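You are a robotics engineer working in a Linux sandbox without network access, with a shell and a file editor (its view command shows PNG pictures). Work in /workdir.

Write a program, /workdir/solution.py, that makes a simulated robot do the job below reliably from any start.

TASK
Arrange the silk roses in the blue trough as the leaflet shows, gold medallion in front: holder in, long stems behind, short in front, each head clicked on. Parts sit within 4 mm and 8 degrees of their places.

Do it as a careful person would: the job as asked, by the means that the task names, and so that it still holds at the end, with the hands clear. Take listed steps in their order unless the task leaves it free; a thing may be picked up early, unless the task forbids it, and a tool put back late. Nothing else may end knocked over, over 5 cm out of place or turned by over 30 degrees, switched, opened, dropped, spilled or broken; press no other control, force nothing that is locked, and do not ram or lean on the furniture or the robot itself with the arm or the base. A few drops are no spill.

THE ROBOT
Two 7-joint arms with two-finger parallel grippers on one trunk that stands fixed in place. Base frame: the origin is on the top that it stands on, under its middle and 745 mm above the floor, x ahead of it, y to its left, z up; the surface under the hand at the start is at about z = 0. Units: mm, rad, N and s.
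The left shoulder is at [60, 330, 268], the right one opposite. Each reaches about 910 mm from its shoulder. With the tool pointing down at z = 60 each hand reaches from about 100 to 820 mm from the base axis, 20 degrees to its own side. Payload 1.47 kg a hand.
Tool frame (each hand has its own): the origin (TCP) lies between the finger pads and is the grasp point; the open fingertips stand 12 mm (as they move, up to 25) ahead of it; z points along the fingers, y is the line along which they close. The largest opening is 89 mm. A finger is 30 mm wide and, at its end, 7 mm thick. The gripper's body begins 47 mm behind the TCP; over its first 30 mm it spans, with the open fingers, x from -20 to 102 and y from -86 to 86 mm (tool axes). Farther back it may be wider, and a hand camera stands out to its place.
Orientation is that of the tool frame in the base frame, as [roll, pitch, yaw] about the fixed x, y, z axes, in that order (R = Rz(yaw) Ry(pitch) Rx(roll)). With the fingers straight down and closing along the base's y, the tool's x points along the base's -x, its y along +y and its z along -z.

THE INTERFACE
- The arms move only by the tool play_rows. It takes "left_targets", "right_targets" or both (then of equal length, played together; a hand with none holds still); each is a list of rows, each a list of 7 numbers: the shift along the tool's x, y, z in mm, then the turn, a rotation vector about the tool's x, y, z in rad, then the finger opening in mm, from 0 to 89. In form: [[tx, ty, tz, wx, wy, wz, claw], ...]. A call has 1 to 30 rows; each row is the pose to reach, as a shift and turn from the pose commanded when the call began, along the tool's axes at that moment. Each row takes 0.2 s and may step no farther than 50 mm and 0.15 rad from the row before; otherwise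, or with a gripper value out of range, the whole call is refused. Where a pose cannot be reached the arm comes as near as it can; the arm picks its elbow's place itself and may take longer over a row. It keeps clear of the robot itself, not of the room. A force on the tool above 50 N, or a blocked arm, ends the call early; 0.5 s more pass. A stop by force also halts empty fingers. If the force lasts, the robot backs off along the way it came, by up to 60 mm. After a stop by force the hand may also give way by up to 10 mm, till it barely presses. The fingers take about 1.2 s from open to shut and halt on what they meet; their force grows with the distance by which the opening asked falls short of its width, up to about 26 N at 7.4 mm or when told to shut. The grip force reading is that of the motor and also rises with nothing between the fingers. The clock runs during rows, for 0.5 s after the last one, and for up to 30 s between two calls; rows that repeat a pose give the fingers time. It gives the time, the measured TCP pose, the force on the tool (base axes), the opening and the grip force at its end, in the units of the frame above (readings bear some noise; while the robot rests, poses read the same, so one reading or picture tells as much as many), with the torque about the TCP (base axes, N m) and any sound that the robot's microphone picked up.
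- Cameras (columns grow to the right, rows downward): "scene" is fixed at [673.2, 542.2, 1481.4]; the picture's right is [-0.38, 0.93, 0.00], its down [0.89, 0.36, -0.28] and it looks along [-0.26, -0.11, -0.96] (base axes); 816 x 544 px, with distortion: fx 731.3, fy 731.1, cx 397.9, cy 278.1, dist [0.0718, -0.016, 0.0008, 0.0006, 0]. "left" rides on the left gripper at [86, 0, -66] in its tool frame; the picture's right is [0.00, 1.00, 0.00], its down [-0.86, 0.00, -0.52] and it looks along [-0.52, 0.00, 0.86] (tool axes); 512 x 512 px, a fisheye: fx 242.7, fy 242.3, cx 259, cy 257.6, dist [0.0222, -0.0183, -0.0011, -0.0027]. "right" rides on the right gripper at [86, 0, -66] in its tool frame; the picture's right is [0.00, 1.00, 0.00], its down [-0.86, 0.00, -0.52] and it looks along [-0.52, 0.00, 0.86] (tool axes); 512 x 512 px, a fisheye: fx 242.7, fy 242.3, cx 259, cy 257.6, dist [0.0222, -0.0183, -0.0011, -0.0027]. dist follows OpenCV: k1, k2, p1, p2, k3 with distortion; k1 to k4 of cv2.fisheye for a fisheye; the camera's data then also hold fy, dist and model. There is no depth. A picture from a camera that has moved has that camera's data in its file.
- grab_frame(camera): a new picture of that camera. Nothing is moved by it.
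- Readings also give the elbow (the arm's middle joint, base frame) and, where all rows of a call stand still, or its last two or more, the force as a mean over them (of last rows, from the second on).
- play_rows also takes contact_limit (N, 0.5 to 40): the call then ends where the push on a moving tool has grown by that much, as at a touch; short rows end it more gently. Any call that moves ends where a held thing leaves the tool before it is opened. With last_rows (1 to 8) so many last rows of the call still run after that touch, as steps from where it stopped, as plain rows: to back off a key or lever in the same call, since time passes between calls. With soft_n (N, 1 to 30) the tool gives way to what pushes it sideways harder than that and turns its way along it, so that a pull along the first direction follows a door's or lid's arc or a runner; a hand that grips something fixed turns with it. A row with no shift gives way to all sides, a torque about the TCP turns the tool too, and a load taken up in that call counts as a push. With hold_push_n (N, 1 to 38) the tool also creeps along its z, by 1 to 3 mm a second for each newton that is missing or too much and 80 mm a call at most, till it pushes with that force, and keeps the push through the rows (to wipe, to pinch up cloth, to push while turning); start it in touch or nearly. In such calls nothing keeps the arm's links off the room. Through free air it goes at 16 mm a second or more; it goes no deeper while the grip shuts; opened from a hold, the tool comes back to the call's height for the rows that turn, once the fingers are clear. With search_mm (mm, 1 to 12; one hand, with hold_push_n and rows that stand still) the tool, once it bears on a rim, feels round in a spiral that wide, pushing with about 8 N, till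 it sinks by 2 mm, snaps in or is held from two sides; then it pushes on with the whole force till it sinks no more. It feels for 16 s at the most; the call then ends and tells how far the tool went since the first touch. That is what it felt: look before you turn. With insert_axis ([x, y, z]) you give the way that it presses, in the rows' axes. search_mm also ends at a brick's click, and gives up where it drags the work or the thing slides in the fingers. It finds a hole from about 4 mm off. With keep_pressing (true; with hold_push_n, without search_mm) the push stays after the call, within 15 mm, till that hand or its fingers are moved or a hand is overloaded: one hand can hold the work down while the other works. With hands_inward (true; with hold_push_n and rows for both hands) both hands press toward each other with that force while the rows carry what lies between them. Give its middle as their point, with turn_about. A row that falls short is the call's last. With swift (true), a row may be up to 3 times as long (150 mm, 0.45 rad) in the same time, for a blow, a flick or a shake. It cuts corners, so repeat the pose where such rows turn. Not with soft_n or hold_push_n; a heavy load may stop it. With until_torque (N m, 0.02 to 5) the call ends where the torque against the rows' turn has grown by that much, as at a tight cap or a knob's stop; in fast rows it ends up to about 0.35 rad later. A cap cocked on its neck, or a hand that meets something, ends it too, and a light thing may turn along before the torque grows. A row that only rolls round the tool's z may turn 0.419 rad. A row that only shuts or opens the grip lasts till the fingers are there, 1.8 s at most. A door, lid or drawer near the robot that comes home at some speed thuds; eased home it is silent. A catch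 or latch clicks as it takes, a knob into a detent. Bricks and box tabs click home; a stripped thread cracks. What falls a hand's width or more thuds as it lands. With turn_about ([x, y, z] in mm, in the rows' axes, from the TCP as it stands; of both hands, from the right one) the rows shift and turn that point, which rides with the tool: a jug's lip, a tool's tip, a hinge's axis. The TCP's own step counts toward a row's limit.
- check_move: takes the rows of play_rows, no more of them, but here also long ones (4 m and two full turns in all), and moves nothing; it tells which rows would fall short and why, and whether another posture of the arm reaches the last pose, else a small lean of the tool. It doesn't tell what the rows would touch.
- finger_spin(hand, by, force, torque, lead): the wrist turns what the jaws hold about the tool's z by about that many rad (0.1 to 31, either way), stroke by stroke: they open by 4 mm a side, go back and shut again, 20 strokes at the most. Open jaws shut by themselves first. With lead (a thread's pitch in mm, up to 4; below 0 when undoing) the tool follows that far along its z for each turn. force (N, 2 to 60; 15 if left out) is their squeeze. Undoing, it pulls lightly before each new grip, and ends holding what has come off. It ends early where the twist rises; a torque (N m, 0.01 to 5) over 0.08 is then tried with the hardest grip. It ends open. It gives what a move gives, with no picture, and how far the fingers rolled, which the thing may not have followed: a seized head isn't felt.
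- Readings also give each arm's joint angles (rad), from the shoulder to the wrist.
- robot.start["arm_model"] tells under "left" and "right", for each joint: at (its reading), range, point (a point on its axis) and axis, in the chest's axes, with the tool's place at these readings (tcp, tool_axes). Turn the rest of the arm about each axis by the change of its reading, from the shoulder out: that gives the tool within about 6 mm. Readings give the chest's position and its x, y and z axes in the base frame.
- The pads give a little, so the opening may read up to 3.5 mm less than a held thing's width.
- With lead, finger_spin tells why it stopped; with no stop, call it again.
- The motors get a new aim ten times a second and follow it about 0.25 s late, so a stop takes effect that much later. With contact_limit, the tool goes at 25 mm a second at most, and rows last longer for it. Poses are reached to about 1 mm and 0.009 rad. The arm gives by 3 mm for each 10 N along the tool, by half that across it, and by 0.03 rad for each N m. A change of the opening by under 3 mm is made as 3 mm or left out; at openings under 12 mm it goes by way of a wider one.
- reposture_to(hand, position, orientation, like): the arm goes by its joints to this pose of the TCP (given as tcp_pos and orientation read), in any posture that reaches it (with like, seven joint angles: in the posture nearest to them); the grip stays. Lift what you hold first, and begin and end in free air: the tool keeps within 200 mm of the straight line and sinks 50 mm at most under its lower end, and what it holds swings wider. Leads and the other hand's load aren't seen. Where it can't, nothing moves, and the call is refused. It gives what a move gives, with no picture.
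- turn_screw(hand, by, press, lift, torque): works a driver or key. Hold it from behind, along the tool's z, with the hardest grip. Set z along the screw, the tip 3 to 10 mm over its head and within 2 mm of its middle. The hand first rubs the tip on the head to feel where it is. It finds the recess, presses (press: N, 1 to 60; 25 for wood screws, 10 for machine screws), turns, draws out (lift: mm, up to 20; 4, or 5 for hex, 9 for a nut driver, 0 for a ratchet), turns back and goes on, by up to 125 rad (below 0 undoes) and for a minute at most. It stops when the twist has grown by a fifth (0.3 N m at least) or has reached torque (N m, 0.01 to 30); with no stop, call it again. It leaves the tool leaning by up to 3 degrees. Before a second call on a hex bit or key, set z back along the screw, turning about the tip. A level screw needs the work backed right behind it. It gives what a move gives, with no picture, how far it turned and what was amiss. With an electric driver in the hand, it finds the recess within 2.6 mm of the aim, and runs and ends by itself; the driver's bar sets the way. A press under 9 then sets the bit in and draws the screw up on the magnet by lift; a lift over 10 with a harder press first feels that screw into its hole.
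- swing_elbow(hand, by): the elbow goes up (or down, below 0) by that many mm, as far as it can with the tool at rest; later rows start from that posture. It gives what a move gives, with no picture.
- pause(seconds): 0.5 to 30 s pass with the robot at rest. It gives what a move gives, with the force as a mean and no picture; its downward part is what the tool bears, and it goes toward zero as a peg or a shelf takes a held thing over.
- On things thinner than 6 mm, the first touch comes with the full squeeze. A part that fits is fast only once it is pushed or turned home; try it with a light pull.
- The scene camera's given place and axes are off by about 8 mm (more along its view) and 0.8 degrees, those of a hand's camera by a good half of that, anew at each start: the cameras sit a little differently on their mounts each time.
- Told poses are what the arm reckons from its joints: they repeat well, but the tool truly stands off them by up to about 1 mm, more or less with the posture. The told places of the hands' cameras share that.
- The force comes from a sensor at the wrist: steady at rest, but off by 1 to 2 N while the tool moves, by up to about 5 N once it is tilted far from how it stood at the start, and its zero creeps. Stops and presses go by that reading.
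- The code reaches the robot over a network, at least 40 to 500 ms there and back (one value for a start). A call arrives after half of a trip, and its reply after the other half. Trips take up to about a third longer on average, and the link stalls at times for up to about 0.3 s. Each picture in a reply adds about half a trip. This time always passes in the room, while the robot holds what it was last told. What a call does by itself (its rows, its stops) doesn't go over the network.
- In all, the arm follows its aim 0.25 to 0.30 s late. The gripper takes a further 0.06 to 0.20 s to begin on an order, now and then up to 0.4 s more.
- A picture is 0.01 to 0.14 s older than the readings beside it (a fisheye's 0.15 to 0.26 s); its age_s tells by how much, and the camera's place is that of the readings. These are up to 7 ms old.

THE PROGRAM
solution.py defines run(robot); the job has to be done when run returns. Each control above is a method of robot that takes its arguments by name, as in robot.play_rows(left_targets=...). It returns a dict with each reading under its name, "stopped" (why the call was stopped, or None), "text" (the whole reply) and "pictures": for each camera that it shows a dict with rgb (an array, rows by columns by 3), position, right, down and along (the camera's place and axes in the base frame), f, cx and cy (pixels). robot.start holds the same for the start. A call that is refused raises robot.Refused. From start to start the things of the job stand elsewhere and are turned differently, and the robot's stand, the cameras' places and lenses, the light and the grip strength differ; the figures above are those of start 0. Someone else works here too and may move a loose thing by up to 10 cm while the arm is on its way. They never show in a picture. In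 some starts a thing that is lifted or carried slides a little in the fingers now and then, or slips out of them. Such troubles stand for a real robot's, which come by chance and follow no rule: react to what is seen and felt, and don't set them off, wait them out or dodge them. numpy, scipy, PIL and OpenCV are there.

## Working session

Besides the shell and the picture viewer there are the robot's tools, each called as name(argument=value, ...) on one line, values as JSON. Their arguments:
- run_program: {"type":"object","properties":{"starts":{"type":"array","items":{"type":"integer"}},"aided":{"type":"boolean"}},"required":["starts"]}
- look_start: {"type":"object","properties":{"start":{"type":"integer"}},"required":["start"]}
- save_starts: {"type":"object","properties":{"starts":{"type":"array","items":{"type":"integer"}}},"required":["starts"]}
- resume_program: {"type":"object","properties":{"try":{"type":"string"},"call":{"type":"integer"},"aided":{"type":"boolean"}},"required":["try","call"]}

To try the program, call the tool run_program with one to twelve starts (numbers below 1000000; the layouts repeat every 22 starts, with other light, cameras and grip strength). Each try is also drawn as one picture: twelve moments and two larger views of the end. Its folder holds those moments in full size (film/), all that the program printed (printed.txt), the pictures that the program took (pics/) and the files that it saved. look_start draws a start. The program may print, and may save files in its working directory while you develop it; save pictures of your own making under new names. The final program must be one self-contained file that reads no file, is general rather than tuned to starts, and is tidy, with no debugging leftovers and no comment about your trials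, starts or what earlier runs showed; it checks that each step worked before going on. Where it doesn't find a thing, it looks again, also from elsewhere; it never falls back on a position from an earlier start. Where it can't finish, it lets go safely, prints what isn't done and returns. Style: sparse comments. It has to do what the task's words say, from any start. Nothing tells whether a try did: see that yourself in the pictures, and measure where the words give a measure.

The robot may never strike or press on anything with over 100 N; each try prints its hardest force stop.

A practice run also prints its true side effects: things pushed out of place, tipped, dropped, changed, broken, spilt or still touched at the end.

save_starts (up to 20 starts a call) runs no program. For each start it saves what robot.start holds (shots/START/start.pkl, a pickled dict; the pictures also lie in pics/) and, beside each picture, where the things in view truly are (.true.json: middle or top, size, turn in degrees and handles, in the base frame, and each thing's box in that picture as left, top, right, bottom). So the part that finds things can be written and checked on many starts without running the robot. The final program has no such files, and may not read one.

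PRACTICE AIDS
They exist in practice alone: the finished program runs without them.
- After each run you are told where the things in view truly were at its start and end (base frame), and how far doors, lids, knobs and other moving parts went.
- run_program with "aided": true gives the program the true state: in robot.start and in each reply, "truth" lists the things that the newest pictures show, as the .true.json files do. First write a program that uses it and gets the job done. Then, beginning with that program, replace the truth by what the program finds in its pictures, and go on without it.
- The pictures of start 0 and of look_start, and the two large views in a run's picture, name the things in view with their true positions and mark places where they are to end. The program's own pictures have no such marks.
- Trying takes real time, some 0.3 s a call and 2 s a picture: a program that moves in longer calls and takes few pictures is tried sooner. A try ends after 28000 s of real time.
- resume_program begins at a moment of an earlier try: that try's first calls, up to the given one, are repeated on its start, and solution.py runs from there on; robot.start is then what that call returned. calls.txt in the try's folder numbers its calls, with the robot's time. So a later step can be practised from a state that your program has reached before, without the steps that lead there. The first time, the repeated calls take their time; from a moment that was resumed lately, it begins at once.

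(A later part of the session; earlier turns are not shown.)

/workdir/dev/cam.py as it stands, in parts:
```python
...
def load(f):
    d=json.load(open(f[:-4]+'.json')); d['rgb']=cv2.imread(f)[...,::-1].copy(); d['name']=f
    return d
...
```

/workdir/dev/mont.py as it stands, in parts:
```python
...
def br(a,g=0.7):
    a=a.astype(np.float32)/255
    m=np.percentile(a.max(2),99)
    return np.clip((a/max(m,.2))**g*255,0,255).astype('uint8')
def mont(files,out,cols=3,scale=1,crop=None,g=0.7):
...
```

```bash
cd /workdir; cat dev/cam.py dev/mont.py dev/t1.py; python3 -c "
import pickle,json
s=pickle.load(open('shots/0/start.pkl','rb'))
print(s.keys())
print(json.dumps(s['arm_model'],default=str)[:3000])
"
```

```text
import json,glob,pickle,math
import numpy as np, cv2
from scipy.spatial.transform import Rotation as Rot
from scipy.optimize import least_squares
np.set_printoptions(precision=2,suppress=True,linewidth=170)
def load(f):
    d=json.load(open(f[:-4]+'.json')); d['rgb']=cv2.imread(f)[...,::-1].copy(); d['name']=f
    return d
class Cam:
    def __init__(s,d,c=np.zeros(6)):
        s.d=d
        R=np.array([d['right'],d['down'],d['along']],float).T
        u,_,vt=np.linalg.svd(R); R=u@vt
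        s.p=np.array(d['position'],float)+R@c[:3]; s.R=R@Rot.from_rotvec(c[3:6]).as_matrix()
        s.f=np.array([d['f'],d['fy']]); s.c=np.array([d['cx'],d['cy']]); s.k=np.array(d['dist'],float)
    def proj(s,P):
        X=(np.asarray(P,float)-s.p)@s.R
        r=np.hypot(X[...,0],X[...,1])+1e-9; t=np.arctan2(r,X[...,2]); t2=t*t; k=s.k
        td=t*(1+t2*(k[0]+t2*(k[1]+t2*(k[2]+t2*k[3]))))
        return X[...,:2]*(td/r)[...,None]*s.f+s.c
    def ray(s,uv):
        x=(np.asarray(uv,float)-s.c)/s.f; td=np.hypot(x[...,0],x[...,1])+1e-9; t=td.copy(); k=s.k
        for _ in range(8):
            t2=t*t; t=td/(1+t2*(k[0]+t2*(k[1]+t2*(k[2]+t2*k[3]))))
        return np.concatenate([x*(np.sin(t)/td)[...,None],np.cos(t)[...,None]],-1)@s.R.T
    def hit(s,uv,z):
        r=s.ray(uv); return s.p+r*((z-s.p[2])/r[...,2])[...,None]
    def plane(s,o,u,v,ur,vr,res):
        a=np.arange(ur[0],ur[1]+1e-6,res); b=np.arange(vr[0],vr[1]+1e-6,res)
        P=np.asarray(o,float)+a[None,:,None]*np.asarray(u,float)+b[:,None,None]*np.asarray(v,float)
        m=s.proj(P).astype(np.float32)
        return cv2.remap(s.d['rgb'],m[...,0],m[...,1],cv2.INTER_CUBIC)
import sys,cv2,numpy as np,glob
def br(a,g=0.7):
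    a=a.astype(np.float32)/255
    m=np.percentile(a.max(2),99)
    return np.clip((a/max(m,.2))**g*255,0,255).astype('uint8')
def mont(files,out,cols=3,scale=1,crop=None,g=0.7):
    ims=[]
    for f in files:
        a=cv2.imread(f) if isinstance(f,str) else f
        if crop: a=a[crop[1]:crop[3],crop[0]:crop[2]]
        a=br(a,g) if g else a
        a=cv2.resize(a,None,fx=scale,fy=scale,interpolation=cv2.INTER_CUBIC if scale>=1 else cv2.INTER_AREA)
        if isinstance(f,str): cv2.putText(a,f.split('/')[-1][:-4],(4,16),0,0.55,(0,255,255),1)
        ims.append(a)
    h=max(a.shape[0] for a in ims); w=max(a.shape[1] for a in ims)
    ims=[np.pad(a,((0,h-a.shape[0]),(0,w-a.shape[1]),(0,0))) for a in ims]
    while len(ims)%cols: ims.append(np.zeros_like(ims[0]))
    cv2.imwrite(out,np.vstack([np.hstack(ims[i:i+cols]) for i in range(0,len(ims),cols)]))
import sys; sys.path.insert(0,'dev')
from cam import *
for i in range(0,8):
    d=pickle.load(open(f'shots/{i}/start.pkl','rb'))
    for sd in ['left']:
        R=Rot.from_euler('xyz',d[sd+'_orientation']).as_matrix(); p=d['pictures'][sd]
        print(i,sd,R.T@(p['position']-d[sd+'_tcp_pos']),np.round(R.T@p['along'],3).tolist(),p['f'],p['fy'],p['cx'],p['cy'],p['dist'].tolist(),p['rgb'].shape, d['pictures']['scene']['rgb'].shape, d['pictures']['scene']['model'])
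P='runs/003_start3/pics/'
yaw=math.radians(89); u=np.array([math.cos(yaw),math.sin(yaw),0]); v=np.array([-u[1],u[0],0])
H=np.array([np.array([452,270,53])+a*65*u+b*25*v for a in(-1,0,1) for b in(-1,1)])
obs=[]
for n in ['002','007','010','013','016','019','026','032','035']:
    d=load(P+n+'_left.png'); c=Cam(d)
    g=cv2.GaussianBlur(d['rgb'][...,1].astype(np.float32),(0,0),0.8)
    bg=cv2.medianBlur(d['rgb'][...,1],21).astype(np.float32)
    m=((g<0.55*bg)).astype('uint8')
    nl,lab,st,ce=cv2.connectedComponentsWithStats(m)
    for j,h in enumerate(H):
        q=c.proj(h); k=np.argmin(np.linalg.norm(ce[1:]-q,axis=1))+1
        if np.linalg.norm(ce[k]-q)<14 and 6<st[k,4]<200 and max(st[k,2:4])<18:
            obs.append((d,j,ce[k])); print(n,j,ce[k],ce[k]-q,st[k,4])
def res(x):
    return np.concatenate([Cam(d,x[:6]).proj(x[6:].reshape(6,3)[j])-uv for d,j,uv in obs]+[[x[8::3].mean()-53],x[:3]*.01])
s=least_squares(res,np.r_[np.zeros(6),H.ravel()],loss='soft_l1',f_scale=.5)
print(s.x[:3],s.x[3:6]*1000); print(s.x[6:].reshape(6,3)); print(s.fun)
np.save('dev/c3.npy',s.x[:6])
dict_keys(['stopped', 'text', 'time_s', 'left_tcp_pos', 'left_orientation', 'left_ft_force', 'left_moment', 'left_finger_gap', 'left_gripper_force', 'left_joint angles', 'left_elbow', 'right_tcp_pos', 'right_orientation', 'right_ft_force', 'right_moment', 'right_finger_gap', 'right_gripper_force', 'right_joint angles', 'right_elbow', 'chest position', 'chest axes', 'pictures', 'arm_model'])
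{"left": {"at": [-0.57439, -0.36338, 0.17069, 2.11621, 0.06109, 1.3837, 2.71434], "range": [[-3.05433, 3.05433], [-2.02458, 2.05949], [-3.05433, 3.05433], [-0.05236, 3.15905], [-3.05433, 3.05433], [-1.65806, 3.10669], [-3.05433, 3.05433]], "point": [[60.0, 330.0, 0.0], [60.0, 330.0, 0.0], [-27.4, 273.4, 273.9], [18.0, 292.2, 292.3], [339.5, 432.9, 304.8], [339.5, 432.9, 304.8], [408.7, 464.4, 207.9]], "axis": [[0.0, 0.0, -1.0], [-0.5434, 0.8395, 0.0], [0.2984, 0.1932, -0.9347], [-0.4022, 0.9136, 0.0604], [-0.8948, -0.4062, 0.1854], [-0.4133, 0.9106, 0.0004], [-0.0004, -0.0006, 1.0]], "slides": [false, false, false, false, false, false, false], "tcp": [408.8, 464.5, 58.1], "tool_axes": [[-1.0, 0.0011, -0.0004], [0.0011, 1.0, 0.0006], [0.0004, 0.0006, -1.0]]}, "right": {"at": [0.59638, 0.22672, 0.1583, 1.40569, -0.0356, 1.51215, -2.38848], "range": [[-3.05433, 3.05433], [-2.02458, 2.05949], [-3.05433, 3.05433], [-0.05236, 3.15905], [-3.05433, 3.05433], [-1.65806, 3.10669], [-3.05433, 3.05433]], "point": [[60.0, -330.0, 0.0], [60.0, -330.0, 0.0], [114.5, -293.0, 285.5], [151.6, -257.8, 273.9], [406.3, -22.9, 331.1], [406.3, -22.9, 331.1], [461.8, 29.1, 234.1]], "axis": [[0.0, 0.0, 1.0], [-0.5617, 0.8273, 0.0], [0.1859, 0.1262, 0.9744], [-0.6818, 0.7307, 0.0354], [0.7284, 0.6826, -0.0587], [-0.6838, 0.7297, -0.0001], [-0.0001, -0.0001, -1.0]], "slides": [false, false, false, false, false, false, false], "tcp": [461.8, 29.0, 84.3], "tool_axes": [[-1.0, 0.0002, 0.0001], [0.0002, 1.0, -0.0001], [-0.0001, -0.0001, -1.0]]}}
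```

View /workdir/start0/pics/000_scene.png

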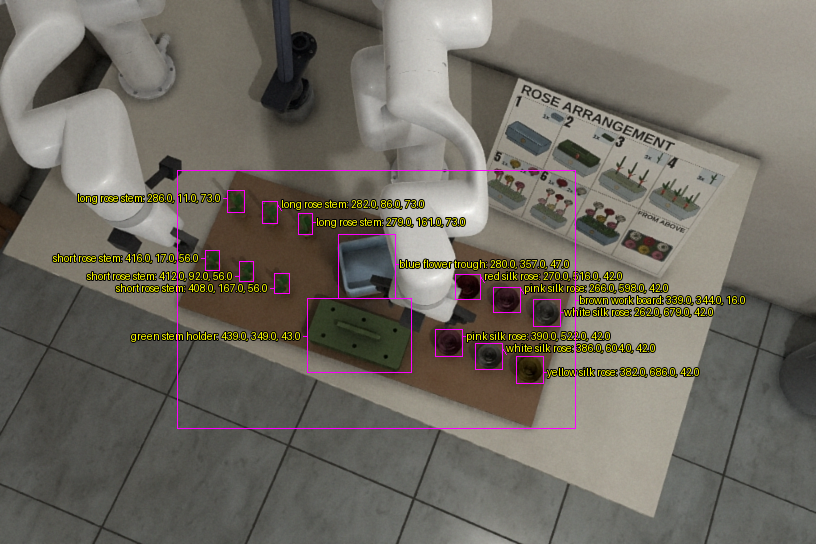

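```bash
cd /workdir; ls runs/014_start10 runs/014_start10/film; python3 -c "
import json
L=json.load(open('runs/014_start10/log.json'))
for l in L: print(l['tag'],[round(x) for x in l['p']],round(l['yaw'],2),[round(x,2) for x in l['q']],l['el'])
" | head -70; python3 -c "
import pickle,numpy as np
for i in range(20):
    s=pickle.load(open(f'shots/{i}/start.pkl','rb'))
    print(i,s['left_tcp_pos'],s['left_elbow'],np.round(s['left_joint angles'],2).tolist(),s['right_tcp_pos'],s['chest position'],s['arm_model']['left']['point'][0])
"
```

```text
runs/014_start10:
calls.txt
film
film.png
log.json
pics
printed.txt
solution.py

runs/014_start10/film:
00_0s.png
01_12s.png
02_25s.png
03_40s.png
04_50s.png
05_62s.png
06_74s.png
07_88s.png
08_113s.png
09_128s.png
10_143s.png
11_151s.png
survey [370, 560, 270] 0 [-0.22, -0.33, -0.37, 2.23, -0.12, 1.22, -0.53] [8.2, 338.1, 561.1]
survey [370, 380, 270] 0 [-0.1, -0.57, -0.05, 2.44, -0.03, 1.27, -0.13] [-53.2, 322.1, 542.9]
survey [369, 199, 270] 0 [0.07, -0.51, 0.28, 2.38, 0.14, 1.26, 0.27] [-38.9, 322.1, 548.9]
survey [371, 21, 269] 0 [0.15, -0.16, 0.59, 2.06, 0.09, 1.21, 0.71] [52.9, 301.9, 564.1]
trough [249, 290, 208] 0.0 [0.12, -1.08, 0.06, 2.87, 0.07, 1.36, 0.14] [-173.0, 356.0, 452.1]
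calib [371, 314, 147] 0 [0.06, -0.44, -0.01, 2.71, 0.01, 0.87, 0.04] [-16.0, 334.8, 555.9]
calib [431, 275, 167] 1.57 [-0.15, -0.25, 0.29, 2.48, 0.11, 0.91, 1.63] [39.0, 312.0, 564.0]
calib [431, 353, 137] -1.57 [0.15, -0.19, -0.22, 2.52, -0.04, 0.81, -1.61] [56.1, 342.0, 564.9]
holder_pre [430, 314, 122] -1.54 [0.2, -0.16, -0.16, 2.55, -0.02, 0.76, -1.49] [65.1, 337.9, 566.0]
holder_grip [430, 313, 78] -1.54 [0.2, -0.05, -0.16, 2.58, 0.01, 0.61, -1.51] [98.0, 330.9, 562.9]
holder_up [440, 314, 182] -1.54 [0.19, -0.24, -0.15, 2.43, -0.03, 0.96, -1.48] [40.8, 341.9, 564.8]
holder_over [266, 331, 182] -1.31 [0.08, -1.0, -0.09, 2.91, -0.07, 1.23, -1.25] [-157.0, 353.1, 470.0]
holder_in [267, 333, 154] -1.31 [0.08, -0.98, -0.11, 2.98, -0.09, 1.13, -1.26] [-152.8, 352.2, 474.9]
holder_done [267, 334, 274] -1.31 [0.1, -0.99, -0.09, 2.64, -0.06, 1.49, -1.25] [-156.2, 356.8, 471.9]
stem_view [258, 147, 191] -1.1 [0.26, -0.76, 0.44, 2.73, 0.34, 1.14, -0.66] [-108.9, 351.0, 513.1]
stem_pre [267, 129, 172] -1.1 [0.24, -0.66, 0.5, 2.72, 0.36, 1.04, -0.63] [-84.1, 339.9, 528.0]
stem_grip [266, 127, 136] -1.1 [0.25, -0.57, 0.53, 2.78, 0.39, 0.9, -0.64] [-63.1, 334.8, 539.0]
stem_up [272, 132, 310] -1.1 [0.21, -0.72, 0.37, 2.37, 0.26, 1.46, -0.63] [-96.9, 345.0, 521.0]
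stem_over [280, 405, 307] 0.7 [-0.52, -0.87, 0.12, 2.49, 0.1, 1.52, 0.25] [-101.9, 230.1, 497.2]
stem_mid [280, 404, 237] 0.7 [-0.5, -0.89, 0.13, 2.71, 0.11, 1.34, 0.25] [-107.9, 228.9, 492.0]
stem_near [275, 404, 210] 0.7 [-0.5, -0.91, 0.14, 2.79, 0.12, 1.27, 0.25] [-110.9, 229.0, 490.0]
stem_done [253, 394, 236] 0.7 [-0.46, -1.21, 0.12, 2.86, 0.1, 1.35, 0.28] [-167.1, 212.1, 421.0]
stem_view [254, 345, 226] 0.59 [-0.52, -1.32, 0.38, 2.88, 0.33, 1.43, 0.21] [-166.1, 177.9, 388.0]
stem_pre [274, 58, 139] 0.59 [-0.43, -1.15, 1.27, 2.52, 0.98, 1.3, 0.82] [-155.9, 174.0, 401.1]
stem_grip [278, 62, 104] 0.59 [-0.46, -1.14, 1.38, 2.56, 1.07, 1.21, 0.79] [-151.0, 166.9, 400.0]
stem_up [254, 48, 294] 0.59 [-0.41, -1.1, 0.93, 2.23, 0.69, 1.63, 0.9] [-150.0, 192.9, 429.0]
after [383, -16, 265] 0 [-0.85, -0.75, 1.37, 1.93, 0.62, 1.36, 0.39] [-27.0, 152.0, 490.1]
after [371, 242, 285] 0 [-0.62, -0.87, 0.71, 2.42, 0.46, 1.34, -0.12] [-81.0, 188.0, 488.0]
after [359, 502, 305] 0 [-0.84, -0.6, 0.26, 2.38, 0.15, 1.21, -0.62] [-11.9, 229.1, 539.1]
0 [408.8, 464.4, 326.0] [18.2, 292.1, 559.9] [-0.57, -0.36, 0.17, 2.12, 0.06, 1.38, 2.71] [461.8, 28.7, 352.2] [-0.0, -0.1, 267.9] [60.0, 330.0, 0.0]
1 [409.0, 493.0, 325.5] [49.1, 264.2, 558.1] [-1.03, -0.37, 0.49, 2.08, 0.17, 1.39, 2.54] [385.1, 69.5, 356.3] [-0.0, -0.1, 267.9] [60.0, 330.0, 0.0]
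2 [421.5, 482.9, 286.5] [32.1, 310.2, 564.1] [-0.5, -0.29, 0.09, 2.17, 0.03, 1.26, 2.72] [462.2, 9.6, 346.0] [0.1, -0.3, 267.9] [60.0, 330.0, 0.0]
3 [367.4, 525.2, 322.9] [15.9, 282.1, 559.1] [-0.72, -0.39, 0.13, 2.15, 0.05, 1.38, 2.53] [549.8, -329.9, 322.9] [0.1, -0.1, 268.0] [60.0, 330.0, 0.0]
4 [416.1, 483.5, 277.3] [35.0, 295.1, 563.0] [-0.67, -0.31, 0.23, 2.21, 0.07, 1.24, 2.67] [455.0, 84.3, 281.8] [-0.0, 0.0, 268.0] [60.0, 330.0, 0.0]
5 [364.3, 428.7, 372.2] [-14.0, 247.9, 543.9] [-0.71, -0.55, 0.27, 2.11, 0.14, 1.56, 2.67] [462.7, 13.1, 344.6] [0.0, 0.2, 267.9] [60.0, 330.0, 0.0]
6 [382.7, 513.4, 307.5] [32.9, 269.3, 558.0] [-0.9, -0.39, 0.32, 2.17, 0.12, 1.34, 2.51] [391.1, 15.1, 368.0] [0.1, 0.1, 268.0] [60.0, 330.0, 0.0]
7 [68.3, 730.4, 326.1] [57.0, 303.2, 564.1] [-1.52, -0.27, -0.03, 2.04, -0.01, 1.37, 1.6] [388.0, 55.4, 283.5] [0.0, -0.2, 268.2] [60.0, 330.0, 0.0]
8 [186.8, 709.5, 319.3] [49.1, 306.0, 564.0] [-1.2, -0.27, -0.04, 2.06, -0.01, 1.35, 1.9] [385.8, 65.5, 342.8] [0.1, -0.0, 267.8] [60.0, 330.0, 0.0]
9 [187.1, 709.8, 337.0] [43.9, 307.9, 563.8] [-1.14, -0.26, -0.09, 2.0, -0.03, 1.4, 1.92] [455.4, 82.3, 300.3] [0.1, -0.0, 268.0] [60.0, 330.0, 0.0]
10 [419.1, 454.0, 301.0] [21.9, 294.9, 561.0] [-0.56, -0.34, 0.19, 2.17, 0.07, 1.31, 2.75] [386.1, 64.4, 366.0] [0.0, -0.1, 267.8] [60.0, 330.0, 0.0]
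11 [422.8, 442.4, 303.1] [22.1, 296.0, 561.1] [-0.52, -0.34, 0.19, 2.16, 0.07, 1.32, 2.78] [505.6, 2.1, 316.3] [0.1, 0.1, 267.9] [60.0, 330.0, 0.0]
12 [361.1, 556.0, 374.9] [34.9, 289.1, 561.9] [-0.84, -0.34, 0.16, 1.96, 0.05, 1.52, 2.45] [462.0, 29.1, 273.5] [0.0, -0.2, 268.0] [60.0, 330.0, 0.0]
13 [410.4, 492.2, 284.8] [27.0, 306.0, 562.9] [-0.52, -0.31, 0.08, 2.2, 0.02, 1.26, 2.68] [536.0, 5.8, 266.0] [-0.0, 0.0, 267.9] [60.0, 330.0, 0.0]
14 [393.1, 506.1, 317.9] [30.1, 280.9, 560.1] [-0.78, -0.36, 0.25, 2.13, 0.09, 1.36, 2.57] [388.8, 48.4, 290.2] [-0.0, -0.0, 267.9] [60.0, 330.0, 0.0]
15 [372.7, 551.3, 363.8] [40.1, 289.0, 562.0] [-0.87, -0.32, 0.21, 1.97, 0.07, 1.48, 2.46] [385.7, 67.5, 361.5] [-0.1, 0.0, 268.0] [60.0, 330.0, 0.0]
16 [186.4, 709.7, 369.0] [49.0, 308.9, 565.1] [-1.19, -0.26, -0.05, 1.9, -0.02, 1.49, 1.9] [462.0, 30.0, 338.0] [-0.1, -0.1, 267.9] [60.0, 330.0, 0.0]
17 [372.0, 521.3, 319.3] [11.9, 290.9, 559.1] [-0.63, -0.39, 0.07, 2.16, 0.03, 1.37, 2.56] [454.7, 86.9, 297.7] [0.2, 0.0, 267.8] [60.0, 330.0, 0.0]
18 [377.9, 450.1, 335.1] [-9.0, 272.2, 552.1] [-0.6, -0.48, 0.18, 2.18, 0.09, 1.44, 2.69] [457.9, 67.1, 271.4] [-0.1, -0.0, 268.1] [60.0, 330.0, 0.0]
19 [449.0, 482.0, 351.3] [56.0, 319.0, 565.0] [-0.53, -0.21, 0.14, 1.91, 0.03, 1.44, 2.74] [549.8, -329.7, 216.5] [-0.2, -0.0, 268.1] [60.0, 330.0, 0.0]
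```

```bash
cd /workdir; cat > dev/kin.py <<'EOF'
import math, numpy as np
from scipy.spatial.transform import Rotation as Rot
def down(yaw):
    c, s = math.cos(yaw), math.sin(yaw)
    return np.array([[c, s, 0], [s, -c, 0], [0, 0, -1.0]])
class Chain:
    def __init__(s, start, side):
        m = start['arm_model'][side]; o = np.array(start['chest position'])
        s.q0 = np.array(m['at']); s.lim = np.array(m['range'])
        s.pts = np.array(m['point']) + o; s.axes = np.array(m['axis']); s.axes /= np.linalg.norm(s.axes, axis=1)[:, None]
        s.tcp = np.array(m['tcp']) + o; s.R0 = np.array(m['tool_axes']).T
    def fk(s, q):
        R, t = np.eye(3), np.zeros(3); P = []; A = []
        for p, a, M in zip(s.pts, s.axes, Rot.from_rotvec(s.axes * (q - s.q0)[:, None]).as_matrix()):
            P.append(R @ p + t); A.append(R @ a)
            t = t + R @ (p - M @ p); R = R @ M
        return R @ s.tcp + t, R @ s.R0, np.array(P), np.array(A)
    def jac(s, q):
        p, R, P, A = s.fk(q)
        return p, R, P, np.vstack([np.cross(A, p - P).T, A.T * 300])
    def follow(s, q, p1, R1, n=20, W=np.ones(7)):
        p0, R0 = s.fk(q)[:2]; w = Rot.from_matrix(R1 @ R0.T).as_rotvec(); q = np.array(q, float)
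        for k in list(range(1, n + 1)) + [n] * 3:
            p, R, P, J = s.jac(q)
            e = np.r_[p0 + (p1 - p0) * k / n - p, 300 * Rot.from_matrix(Rot.from_rotvec(w * k / n).as_matrix() @ R0 @ R.T).as_rotvec()]
            Jw = J * W
            q += W * (Jw.T @ np.linalg.solve(Jw @ Jw.T + 1 * np.eye(6), e))
        return q
EOF
cat > dev/t4.py <<'EOF'
import sys,json,pickle; sys.path.insert(0,'dev')
from kin import *
np.set_printoptions(precision=2,suppress=True,linewidth=170)
s=pickle.load(open('shots/10/start.pkl','rb')); C=Chain(s,'left')
L=json.load(open('runs/014_start10/log.json'))
for a,b in zip(L[:21],L[1:22]):
    p,R,P,A=C.fk(np.array(b['q']))
    q=C.follow(np.array(a['q']),np.array(b['cp']),down(b['yaw']))
    print(b['tag'],(p-b['p']).round(1),P[3].round(),b['el'],'pred',C.fk(q)[2][3].round(),(q-b['q']))
EOF
python3 dev/t4.py
```

```text
survey [-0.   0.2 -0.2] [-53. 322. 543.] [-53.2, 322.1, 542.9] pred [-52. 322. 543.] [-0.  0. -0. -0.  0.  0. -0.]
survey [0.2 0.  0.4] [-39. 322. 549.] [-38.9, 322.1, 548.9] pred [-38. 322. 549.] [-0.    0.    0.   -0.    0.    0.   -0.01]
survey [-0.3 -0.8 -0. ] [ 53. 301. 564.] [52.9, 301.9, 564.1] pred [ 52. 301. 564.] [-0.01 -0.    0.01 -0.    0.    0.01 -0.  ]
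trough [-0.  -0.3 -0.1] [-173.  355.  452.] [-173.0, 356.0, 452.1] pred [-182.  358.  438.] [ 0.01 -0.06  0.03  0.01  0.02  0.04  0.02]
calib [ 0.2 -0.3 -0. ] [-16. 335. 556.] [-16.0, 334.8, 555.9] pred [-30. 335. 552.] [-0.   -0.05  0.02  0.03 -0.01  0.02  0.02]
calib [-0.4 -0.6 -0.6] [ 39. 311. 564.] [39.0, 312.0, 564.0] pred [ 27. 308. 563.] [-0.01 -0.04  0.02  0.02  0.01  0.01  0.01]
calib [0.4 0.2 0.1] [ 56. 342. 565.] [56.1, 342.0, 564.9] pred [ 47. 282. 561.] [-0.81 -0.09  0.82  0.03  0.25  0.02  6.1 ]
holder_pre [-0.1  0.2 -0.5] [ 65. 337. 565.] [65.1, 337.9, 566.0] pred [ 53. 339. 565.] [-0.   -0.04  0.02  0.03 -0.03  0.    0.03]
holder_grip [ 0.5 -0.4  0.2] [ 98. 331. 563.] [98.0, 330.9, 562.9] pred [ 86. 333. 564.] [ 0.   -0.04  0.01  0.04 -0.03 -0.    0.04]
holder_up [ 0.1 -0.2 -0.1] [ 41. 342. 565.] [40.8, 341.9, 564.8] pred [ 30. 343. 564.] [ 0.   -0.04  0.01  0.03 -0.02  0.01  0.03]
holder_over [-0.   0.2 -0.1] [-157.  353.  470.] [-157.0, 353.1, 470.0] pred [-169.  353.  457.] [ 0.   -0.06  0.03  0.01  0.01  0.04  0.02]
holder_in [-0.3 -0.3 -0.5] [-153.  352.  475.] [-152.8, 352.2, 474.9] pred [-165.  352.  462.] [ 0.   -0.06  0.03  0.02  0.01  0.04  0.02]
holder_done [-0.1 -0.6 -0.1] [-156.  357.  471.] [-156.2, 356.8, 471.9] pred [-165.  355.  461.] [-0.01 -0.05  0.03  0.02  0.01  0.03  0.01]
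stem_view [-0.3 -0.4 -0.3] [-109.  351.  512.] [-108.9, 351.0, 513.1] pred [-115.  353.  507.] [ 0.01 -0.03  0.03  0.01  0.02  0.01  0.03]
stem_pre [ 0.3 -0.2  0.2] [-84. 340. 528.] [-84.1, 339.9, 528.0] pred [-91. 343. 524.] [ 0.02 -0.02  0.03  0.01  0.01  0.01  0.03]
stem_grip [ 0.2 -0.5 -0.4] [-63. 334. 539.] [-63.1, 334.8, 539.0] pred [-72. 336. 535.] [ 0.01 -0.03  0.04  0.02  0.01  0.    0.03]
stem_up [-0.6 -0.9 -0.5] [-97. 345. 520.] [-96.9, 345.0, 521.0] pred [-103.  347.  517.] [ 0.01 -0.02  0.02  0.01  0.01  0.01  0.03]
stem_over [0.3 0.  0. ] [-102.  230.  497.] [-101.9, 230.1, 497.2] pred [-113.  225.  486.] [ 0.01 -0.06 -0.    0.02 -0.    0.02  0.01]
stem_mid [-0.3 -0.3 -0.2] [-108.  229.  492.] [-107.9, 228.9, 492.0] pred [-119.  222.  479.] [-0.   -0.06  0.    0.02  0.    0.03  0.  ]
stem_near [ 0.1 -0.1  0.1] [-111.  228.  489.] [-110.9, 229.0, 490.0] pred [-124.  222.  476.] [ 0.   -0.06  0.    0.02 -0.    0.03  0.  ]
stem_done [ 0.1 -0.1 -0.8] [-167.  212.  421.] [-167.1, 212.1, 421.0] pred [-126.  221.  473.] [-0.04  0.22  0.01 -0.12  0.01  0.04 -0.03]
```

```bash
cd /workdir; cat > dev/t5.py <<'EOF'
import sys,pickle; sys.path.insert(0,'dev')
import numpy as np,cv2
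from mont import *
ims=[]
for i in [0,2,5,7,12,16,18,19]:
    s=pickle.load(open(f'shots/{i}/start.pkl','rb')); d=s['pictures']['scene']
    xs=np.arange(-400,600,2.5); ys=np.arange(-500,1000,2.5)
    P=np.stack(np.broadcast_arrays(xs[:,None],ys[None,:],0*xs[:,None]),-1)
    R=np.array([d['right'],d['down'],d['along']]); X=(P-d['position'])@R.T
    u=X[...,0]/X[...,2]; v=X[...,1]/X[...,2]; r2=u*u+v*v; k=d['dist']; g=1+k[0]*r2+k[1]*r2*r2
    a=cv2.remap(d['rgb'],(u*g*d['f']+d['cx']).astype('f4'),(v*g*d['fy']+d['cy']).astype('f4'),1)[...,::-1].copy()
    a=br(a,.8)
    for x in (-200,-100,0): cv2.line(a,(0,int((x+400)/2.5)),(600,int((x+400)/2.5)),(0,0,255),1)
    cv2.line(a,(200,0),(200,400),(0,0,255),1); cv2.putText(a,str(i),(5,20),0,.7,(0,255,255),2)
    ims.append(a[:260])
mont(ims,'v/a.png',2,g=0)
EOF
python3 dev/t5.py
```

```text
(no output)
```

View /workdir/v/a.png

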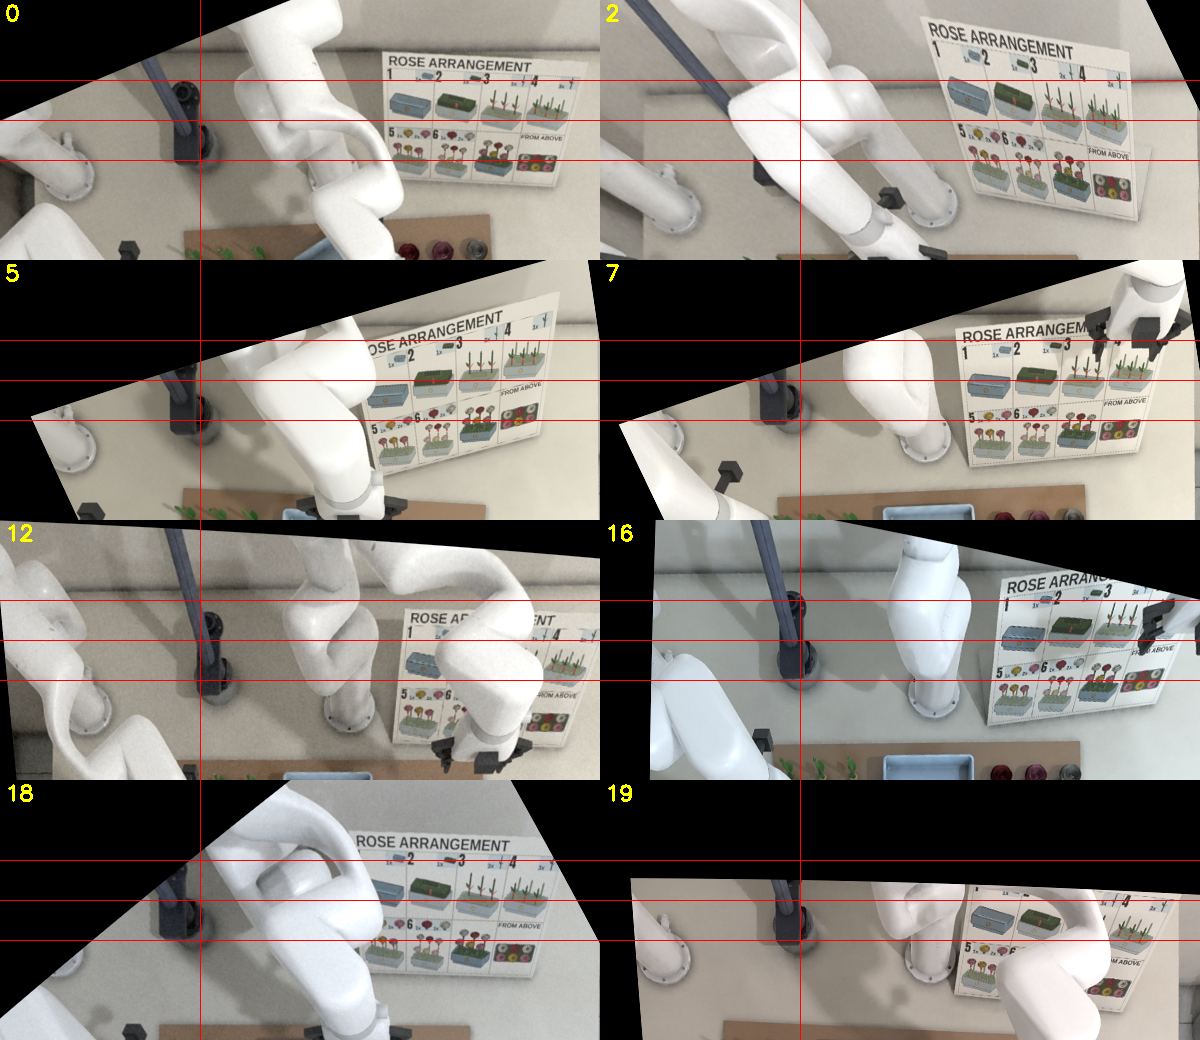

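```bash
cd /workdir; cat > dev/t6.py <<'EOF'
import sys,json,pickle; sys.path.insert(0,'dev')
from kin import *
np.set_printoptions(precision=2,suppress=True,linewidth=170)
s=pickle.load(open('shots/10/start.pkl','rb')); C=Chain(s,'left')
q0=np.array([-0.1, -0.57, -0.05, 2.44, -0.03, 1.27, -0.13])
def swivel(q,a):
    p,R=C.fk(q)[:2]; q=q.copy()
    for _ in range(int(abs(a)/.05)):
        _,_,P,J=C.jac(q); n=np.linalg.svd(J)[2][-1]; n*=np.sign(n[0])
        q=C.follow(q+n*.05*np.sign(a),p,R,1)
    return q
for p in ([213,330,130],[213,330,165],[213,330,310],[180,330,165],[230,420,165],[230,200,165],[260,330,107]):
    q=C.follow(q0,np.array(p,float),down(0)); print(p)
    for a in (-1.5,-1.2,-.9,-.6,0,.6,.9,1.2,1.5):
        r=swivel(q,a); P=C.fk(r)[2]
        print('   ',a,r,P[2].round(),P[3].round(),P[4].round())
EOF
python3 dev/t6.py
```

```text
[213, 330, 130]
    -1.5 [-0.73 -1.64  0.75  3.1   0.75  1.67 -0.7 ] [-158.  135.  248.] [-136.  107.  286.] [155. 281. 377.]
    -1.2 [-0.56 -1.52  0.62  3.12  0.62  1.53 -0.55] [-188.  175.  284.] [-170.  150.  326.] [148. 291. 377.]
    -0.9 [-0.44 -1.45  0.51  3.13  0.51  1.46 -0.44] [-203.  206.  303.] [-187.  185.  349.] [144. 298. 377.]
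    -0.6 [-0.28 -1.39  0.33  3.15  0.33  1.38 -0.28] [-217.  252.  321.] [-204.  237.  370.] [140. 309. 377.]
    0 [-0.03 -1.35  0.04  3.16  0.04  1.33 -0.03] [-226.  321.  332.] [-214.  320.  384.] [137. 328. 377.]
    0.6 [ 0.21 -1.37 -0.26  3.15 -0.26  1.36  0.22] [-221.  390.  326.] [-208.  402.  375.] [139. 346. 377.]
    0.9 [ 0.37 -1.42 -0.44  3.14 -0.44  1.42  0.37] [-210.  436.  311.] [-195.  454.  358.] [142. 358. 377.]
    1.2 [ 0.49 -1.48 -0.56  3.13 -0.56  1.49  0.48] [-197.  468.  295.] [-180.  490.  339.] [146. 365. 377.]
    1.5 [ 0.66 -1.59 -0.71  3.11 -0.71  1.62  0.64] [-171.  510.  263.] [-151.  537.  303.] [152. 375. 377.]
[213, 330, 165]
    -1.5 [-0.86 -1.64  0.65  3.    0.66  1.76 -0.77] [-132.  109.  247.] [-109.   86.  289.] [158. 277. 412.]
    -1.2 [-0.66 -1.52  0.55  3.02  0.55  1.63 -0.6 ] [-171.  150.  282.] [-152.  130.  327.] [150. 287. 412.]
    -0.9 [-0.53 -1.45  0.45  3.03  0.45  1.55 -0.48] [-192.  184.  302.] [-175.  167.  349.] [145. 295. 412.]
    -0.6 [-0.33 -1.39  0.3   3.05  0.3   1.47 -0.31] [-212.  235.  322.] [-198.  224.  371.] [140. 307. 412.]
    0 [-0.04 -1.34  0.04  3.06  0.04  1.42 -0.04] [-225.  318.  335.] [-213.  317.  386.] [137. 327. 412.]
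    0.6 [ 0.25 -1.37 -0.23  3.05 -0.23  1.45  0.23] [-218.  401.  327.] [-205.  410.  377.] [139. 347. 412.]
    0.9 [ 0.44 -1.42 -0.39  3.04 -0.39  1.51  0.4 ] [-202.  453.  312.] [-187.  468.  360.] [143. 360. 412.]
    1.2 [ 0.58 -1.48 -0.49  3.03 -0.49  1.58  0.52] [-184.  489.  295.] [-167.  508.  341.] [147. 368. 412.]
    1.5 [ 0.77 -1.59 -0.61  3.01 -0.62  1.7   0.69] [-150.  534.  264.] [-130.  556.  307.] [154. 379. 412.]
[213, 330, 310]
    -1.5 [-1.12 -1.41  0.4   2.55  0.43  1.96 -0.89] [-65.  69. 314.] [-43.  67. 361.] [165. 271. 557.]
    -1.2 [-0.88 -1.33  0.35  2.57  0.35  1.87 -0.69] [-121.  110.  339.] [-99. 108. 387.] [154. 282. 557.]
    -0.9 [-0.71 -1.27  0.29  2.58  0.29  1.82 -0.55] [-153.  148.  354.] [-132.  146.  402.] [148. 290. 557.]
    -0.6 [-0.46 -1.22  0.2   2.59  0.19  1.76 -0.35] [-186.  207.  369.] [-165.  206.  417.] [142. 304. 557.]
    0 [-0.07 -1.18  0.03  2.6   0.03  1.72 -0.05] [-210.  311.  380.] [-190.  311.  429.] [137. 326. 557.]
    0.6 [ 0.32 -1.2  -0.14  2.59 -0.14  1.74  0.25] [-199.  416.  375.] [-178.  417.  423.] [139. 348. 557.]
    0.9 [ 0.57 -1.24 -0.24  2.58 -0.24  1.78  0.44] [-173.  479.  363.] [-153.  481.  411.] [144. 362. 557.]
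    1.2 [ 0.74 -1.28 -0.31  2.57 -0.3   1.83  0.58] [-147.  520.  351.] [-126.  522.  399.] [149. 371. 557.]
    1.5 [ 0.99 -1.36 -0.37  2.56 -0.39  1.91  0.77] [-98. 569. 328.] [-76. 571. 376.] [159. 383. 557.]
[180, 330, 165]
    -1.5 [-0.91 -1.86  0.58  3.04  0.6   1.95 -0.85] [-112.  109.  183.] [-98.  81. 225.] [130. 273. 412.]
    -1.2 [-0.7  -1.76  0.49  3.06  0.5   1.83 -0.66] [-160.  144.  214.] [-151.  120.  259.] [120. 283. 412.]
    -0.9 [-0.55 -1.69  0.41  3.08  0.42  1.75 -0.53] [-187.  177.  232.] [-181.  156.  279.] [114. 292. 412.]
    -0.6 [-0.35 -1.63  0.28  3.09  0.28  1.68 -0.34] [-214.  229.  250.] [-212.  214.  301.] [108. 305. 412.]
    0 [-0.05 -1.59  0.04  3.1   0.04  1.63 -0.04] [-233.  316.  263.] [-233.  314.  315.] [104. 327. 412.]
    0.6 [ 0.26 -1.61 -0.21  3.1  -0.21  1.66  0.25] [-223.  405.  256.] [-222.  416.  307.] [106. 349. 412.]
    0.9 [ 0.46 -1.66 -0.35  3.08 -0.35  1.72  0.44] [-202.  459.  241.] [-198.  477.  290.] [111. 362. 412.]
    1.2 [ 0.6  -1.71 -0.44  3.07 -0.45  1.78  0.57] [-179.  494.  226.] [-172.  516.  273.] [116. 371. 412.]
    1.5 [ 0.81 -1.81 -0.54  3.05 -0.55  1.89  0.76] [-136.  536.  198.] [-124.  562.  242.] [125. 382. 412.]
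[230, 420, 165]
    -1.5 [-1.07 -1.22  0.54  2.96  0.52  1.38 -0.98] [-71.  88. 369.] [-39.  89. 412.] [187. 357. 412.]
    -1.2 [-0.89 -1.14  0.38  2.97  0.36  1.3  -0.82] [-108.  124.  391.] [-80. 127. 435.] [178. 364. 412.]
    -0.9 [-0.75 -1.1   0.26  2.98  0.24  1.26 -0.71] [-131.  151.  401.] [-105.  157.  446.] [172. 370. 412.]
    -0.6 [-0.57 -1.08  0.08  2.99  0.07  1.23 -0.55] [-157.  192.  407.] [-134.  201.  453.] [165. 380. 412.]
    0 [-0.27 -1.09 -0.21  2.98 -0.2   1.25 -0.31] [-190.  260.  403.] [-170.  277.  449.] [158. 397. 412.]
    0.6 [ 0.02 -1.18 -0.48  2.96 -0.45  1.34 -0.06] [-211.  336.  380.] [-192.  359.  423.] [154. 415. 412.]
    0.9 [ 0.21 -1.28 -0.62  2.94 -0.6   1.44  0.09] [-215.  388.  352.] [-196.  415.  393.] [154. 427. 412.]
    1.2 [ 0.34 -1.37 -0.71  2.93 -0.69  1.53  0.2 ] [-211.  425.  326.] [-192.  455.  365.] [155. 435. 412.]
    1.5 [ 0.52 -1.52 -0.8   2.9  -0.81  1.69  0.35] [-195.  474.  281.] [-175.  506.  318.] [158. 446. 412.]
[230, 200, 165]
    -1.5 [-0.51 -1.57  0.89  2.84  0.91  1.76 -0.27] [-195.  186.  268.] [-175.  151.  301.] [157. 180. 412.]
    -1.2 [-0.35 -1.39  0.83  2.86  0.82  1.58 -0.14] [-211.  232.  321.] [-192.  198.  355.] [155. 189. 412.]
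    -0.9 [-0.22 -1.27  0.77  2.88  0.73  1.47 -0.04] [-213.  268.  353.] [-194.  235.  389.] [154. 197. 412.]
    -0.6 [-0.04 -1.14  0.64  2.9   0.59  1.34  0.1 ] [-206.  318.  390.] [-187.  287.  428.] [154. 208. 412.]
    0 [ 0.25 -1.    0.39  2.92  0.35  1.21  0.34] [-180.  391.  425.] [-159.  365.  466.] [158. 225. 412.]
    0.6 [ 0.55 -0.95  0.1   2.94  0.09  1.15  0.57] [-143.  454.  439.] [-120.  433.  482.] [166. 241. 412.]
    0.9 [ 0.74 -0.94 -0.09  2.94 -0.08  1.15  0.72] [-116.  490.  439.] [-90. 473. 482.] [173. 250. 412.]
    1.2 [ 0.87 -0.96 -0.22  2.93 -0.2   1.16  0.83] [-94. 514. 436.] [-66. 499. 478.] [178. 256. 412.]
    1.5 [ 1.06 -1.01 -0.4   2.92 -0.36  1.21  0.97] [-60. 547. 424.] [-30. 534. 465.] [187. 263. 412.]
[260, 330, 107]
    -1.5 [-0.69 -1.18  0.84  3.04  0.81  1.25 -0.61] [-149.  157.  378.] [-114.  136.  411.] [198. 286. 354.]
    -1.2 [-0.53 -1.07  0.68  3.06  0.65  1.13 -0.48] [-161.  199.  410.] [-127.  181.  445.] [193. 295. 354.]
    -0.9 [-0.42 -1.01  0.55  3.08  0.53  1.06 -0.38] [-166.  229.  425.] [-133.  213.  463.] [189. 302. 354.]
    -0.6 [-0.27 -0.95  0.35  3.09  0.34  1.   -0.25] [-170.  267.  438.] [-138.  257.  478.] [186. 312. 354.]
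    0 [-0.03 -0.92  0.04  3.1   0.04  0.96 -0.03] [-173.  323.  446.] [-141.  322.  487.] [184. 328. 354.]
    0.6 [ 0.21 -0.94 -0.28  3.1  -0.27  0.98  0.19] [-171.  379.  441.] [-139.  387.  482.] [185. 345. 354.]
    0.9 [ 0.36 -0.98 -0.48  3.08 -0.46  1.03  0.33] [-168.  417.  430.] [-135.  430.  469.] [188. 355. 354.]
    1.2 [ 0.48 -1.03 -0.61  3.07 -0.59  1.09  0.43] [-164.  445.  418.] [-130.  462.  455.] [191. 362. 354.]
    1.5 [ 0.63 -1.14 -0.78  3.05 -0.76  1.2   0.56] [-154.  487.  391.] [-120.  508.  425.] [196. 371. 354.]
```

```bash
cd /workdir; cat > dev/t5.py <<'EOF'
import sys,pickle,json,glob; sys.path.insert(0,'dev')
import numpy as np,cv2
from mont import *
ims=[]
for i in range(20):
    s=pickle.load(open(f'shots/{i}/start.pkl','rb')); d=s['pictures']['scene']
    xs=np.arange(-400,0,2.5); ys=np.arange(-500,1200,6.)
    P=np.stack(np.broadcast_arrays(xs[:,None],ys[None,:],0*xs[:,None]),-1)
    R=np.array([d['right'],d['down'],d['along']]); X=(P-d['position'])@R.T
    u=X[...,0]/X[...,2]; v=X[...,1]/X[...,2]; r2=u*u+v*v; k=d['dist']; g=1+k[0]*r2+k[1]*r2*r2
    a=cv2.remap(d['rgb'],(u*g*d['f']+d['cx']).astype('f4'),(v*g*d['fy']+d['cy']).astype('f4'),1)[...,::-1].copy()
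    a=br(a,1.2)
    for x in (-300,-200,-100): cv2.line(a,(0,int((x+400)/2.5)),(20,int((x+400)/2.5)),(0,0,255),1);cv2.line(a,(250,int((x+400)/2.5)),(290,int((x+400)/2.5)),(0,0,255),1)
    T={}
    for f in glob.glob(f'shots/{i}/**/*.true.json',recursive=True):
        j=json.load(open(f)); j=j if isinstance(j,list) else j.get('things',j)
        for t in j: T[t['name']]=t
    b=T['brown work board']['centre']; t=T['blue flower trough']
    cv2.putText(a,f"{i} b{b[0]:.0f} t{t['centre'][0]:.0f},{t['centre'][1]:.0f}",(5,150),0,.55,(255,0,0),2)
    ims.append(a)
mont(ims,'v/a.png',4,g=0)
EOF
python3 dev/t5.py
```

```text
Traceback (most recent call last):
  File "/workdir/dev/t5.py", line 18, in <module>
    b=T['brown work board']['centre']; t=T['blue flower trough']
      ~^^^^^^^^^^^^^^^^^^^^
KeyError: 'brown work board'
```

View /workdir/v/a.png

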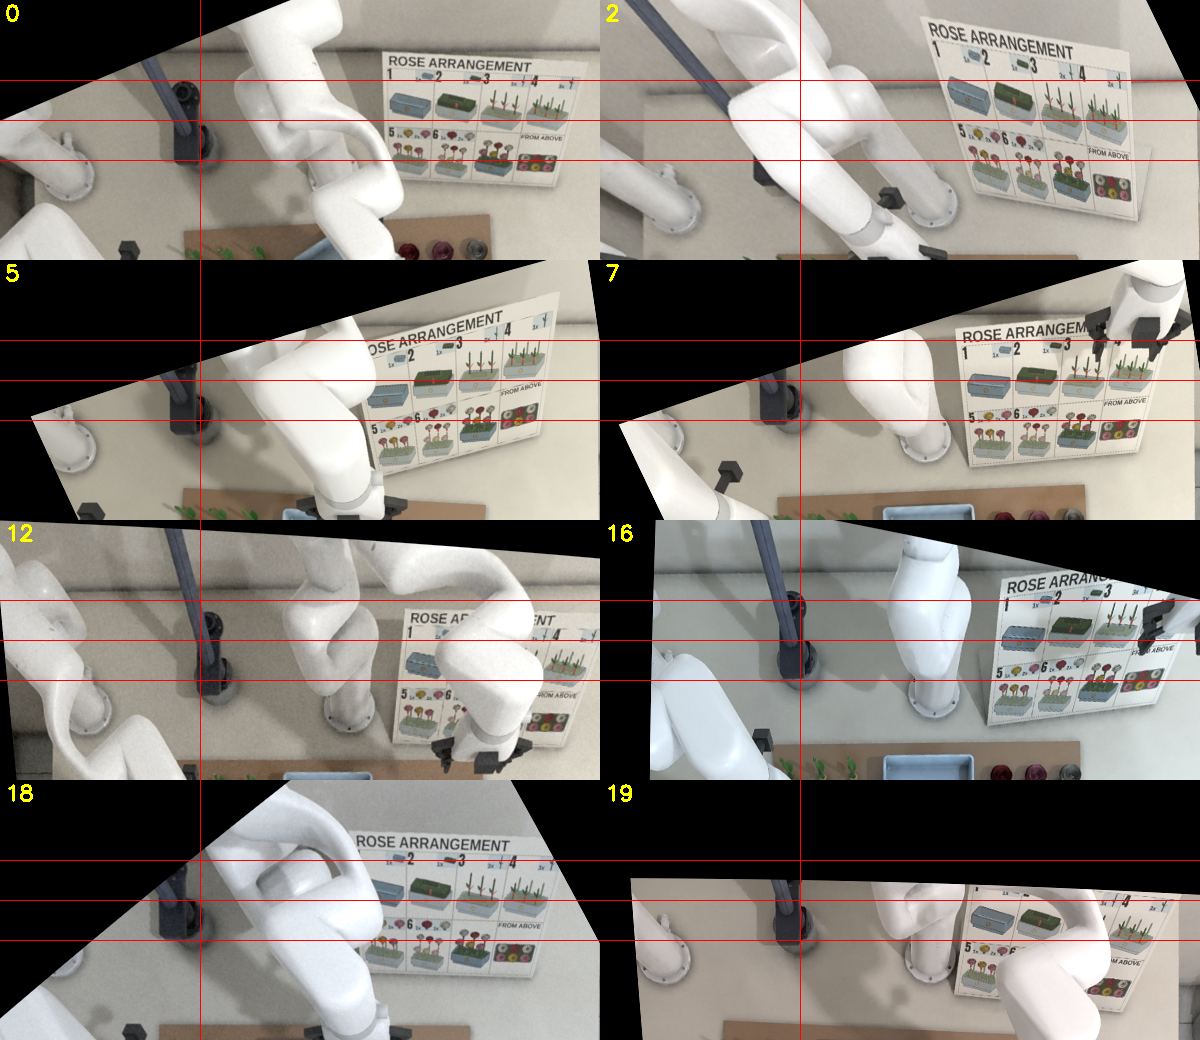

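```bash
cd /workdir; find shots/0 shots/1 pics | head -20; ls pics | wc -l; f=$(find . -name '*scene.true.json' | head -1); echo $f; head -c 700 $f
```

```text
shots/0
shots/0/start.pkl
shots/0/pics
shots/0/pics/000_scene.png
shots/0/pics/000_left.json
shots/0/pics/000_left.png
shots/0/pics/000_scene.json
shots/0/pics/000_scene.true.json
shots/0/pics/000_right.true.json
shots/0/pics/000_right.png
shots/0/pics/000_left.true.json
shots/0/pics/000_right.json
shots/1
shots/1/start.pkl
shots/1/pics
shots/1/pics/000_scene.png
shots/1/pics/000_left.json
shots/1/pics/000_left.png
shots/1/pics/000_scene.json
shots/1/pics/000_scene.true.json
0
./shots/3/pics/000_scene.true.json
{"time_s": 0.0, "things": [{"name": "blue flower trough", "centre": [307.0, 272.0, 47.0], "size": [210.0, 105.0, 76.0], "yaw": 89.0, "tilt": 0, "foot_top_z": [9.0, 85.0], "box": [344, 261, 451, 349]}, {"name": "green stem holder", "centre": [452.0, 270.0, 43.0], "size": [194.0, 89.0, 68.0], "yaw": 89.0, "tilt": 0, "foot_top_z": [9.0, 77.0], "box": [290, 303, 389, 386]}, {"name": "long rose stem", "centre": [278.0, -58.0, 73.0], "size": [45.0, 20.0, 128.0], "yaw": 179.0, "tilt": 0, "foot_top_z": [9.0, 137.0], "box": [298, 204, 315, 247]}, {"name": "long rose stem", "centre": [279.0, 17.0, 73.0], "size": [45.0, 20.0, 128.0], "yaw": 179.0, "tilt": 0, "foot_top_z": [9.0, 137.0], "box": [318, 216
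```

```bash
cd /workdir; sed -i "s/b=T\['brown work board'\]\['centre'\]/b=T.get('brown work board',{'centre':[0]})['centre']/; s/t=T\['blue flower trough'\]/t=T.get('blue flower trough',{'centre':[0,0]})/" dev/t5.py; python3 dev/t5.py
```

```text
(no output)
```

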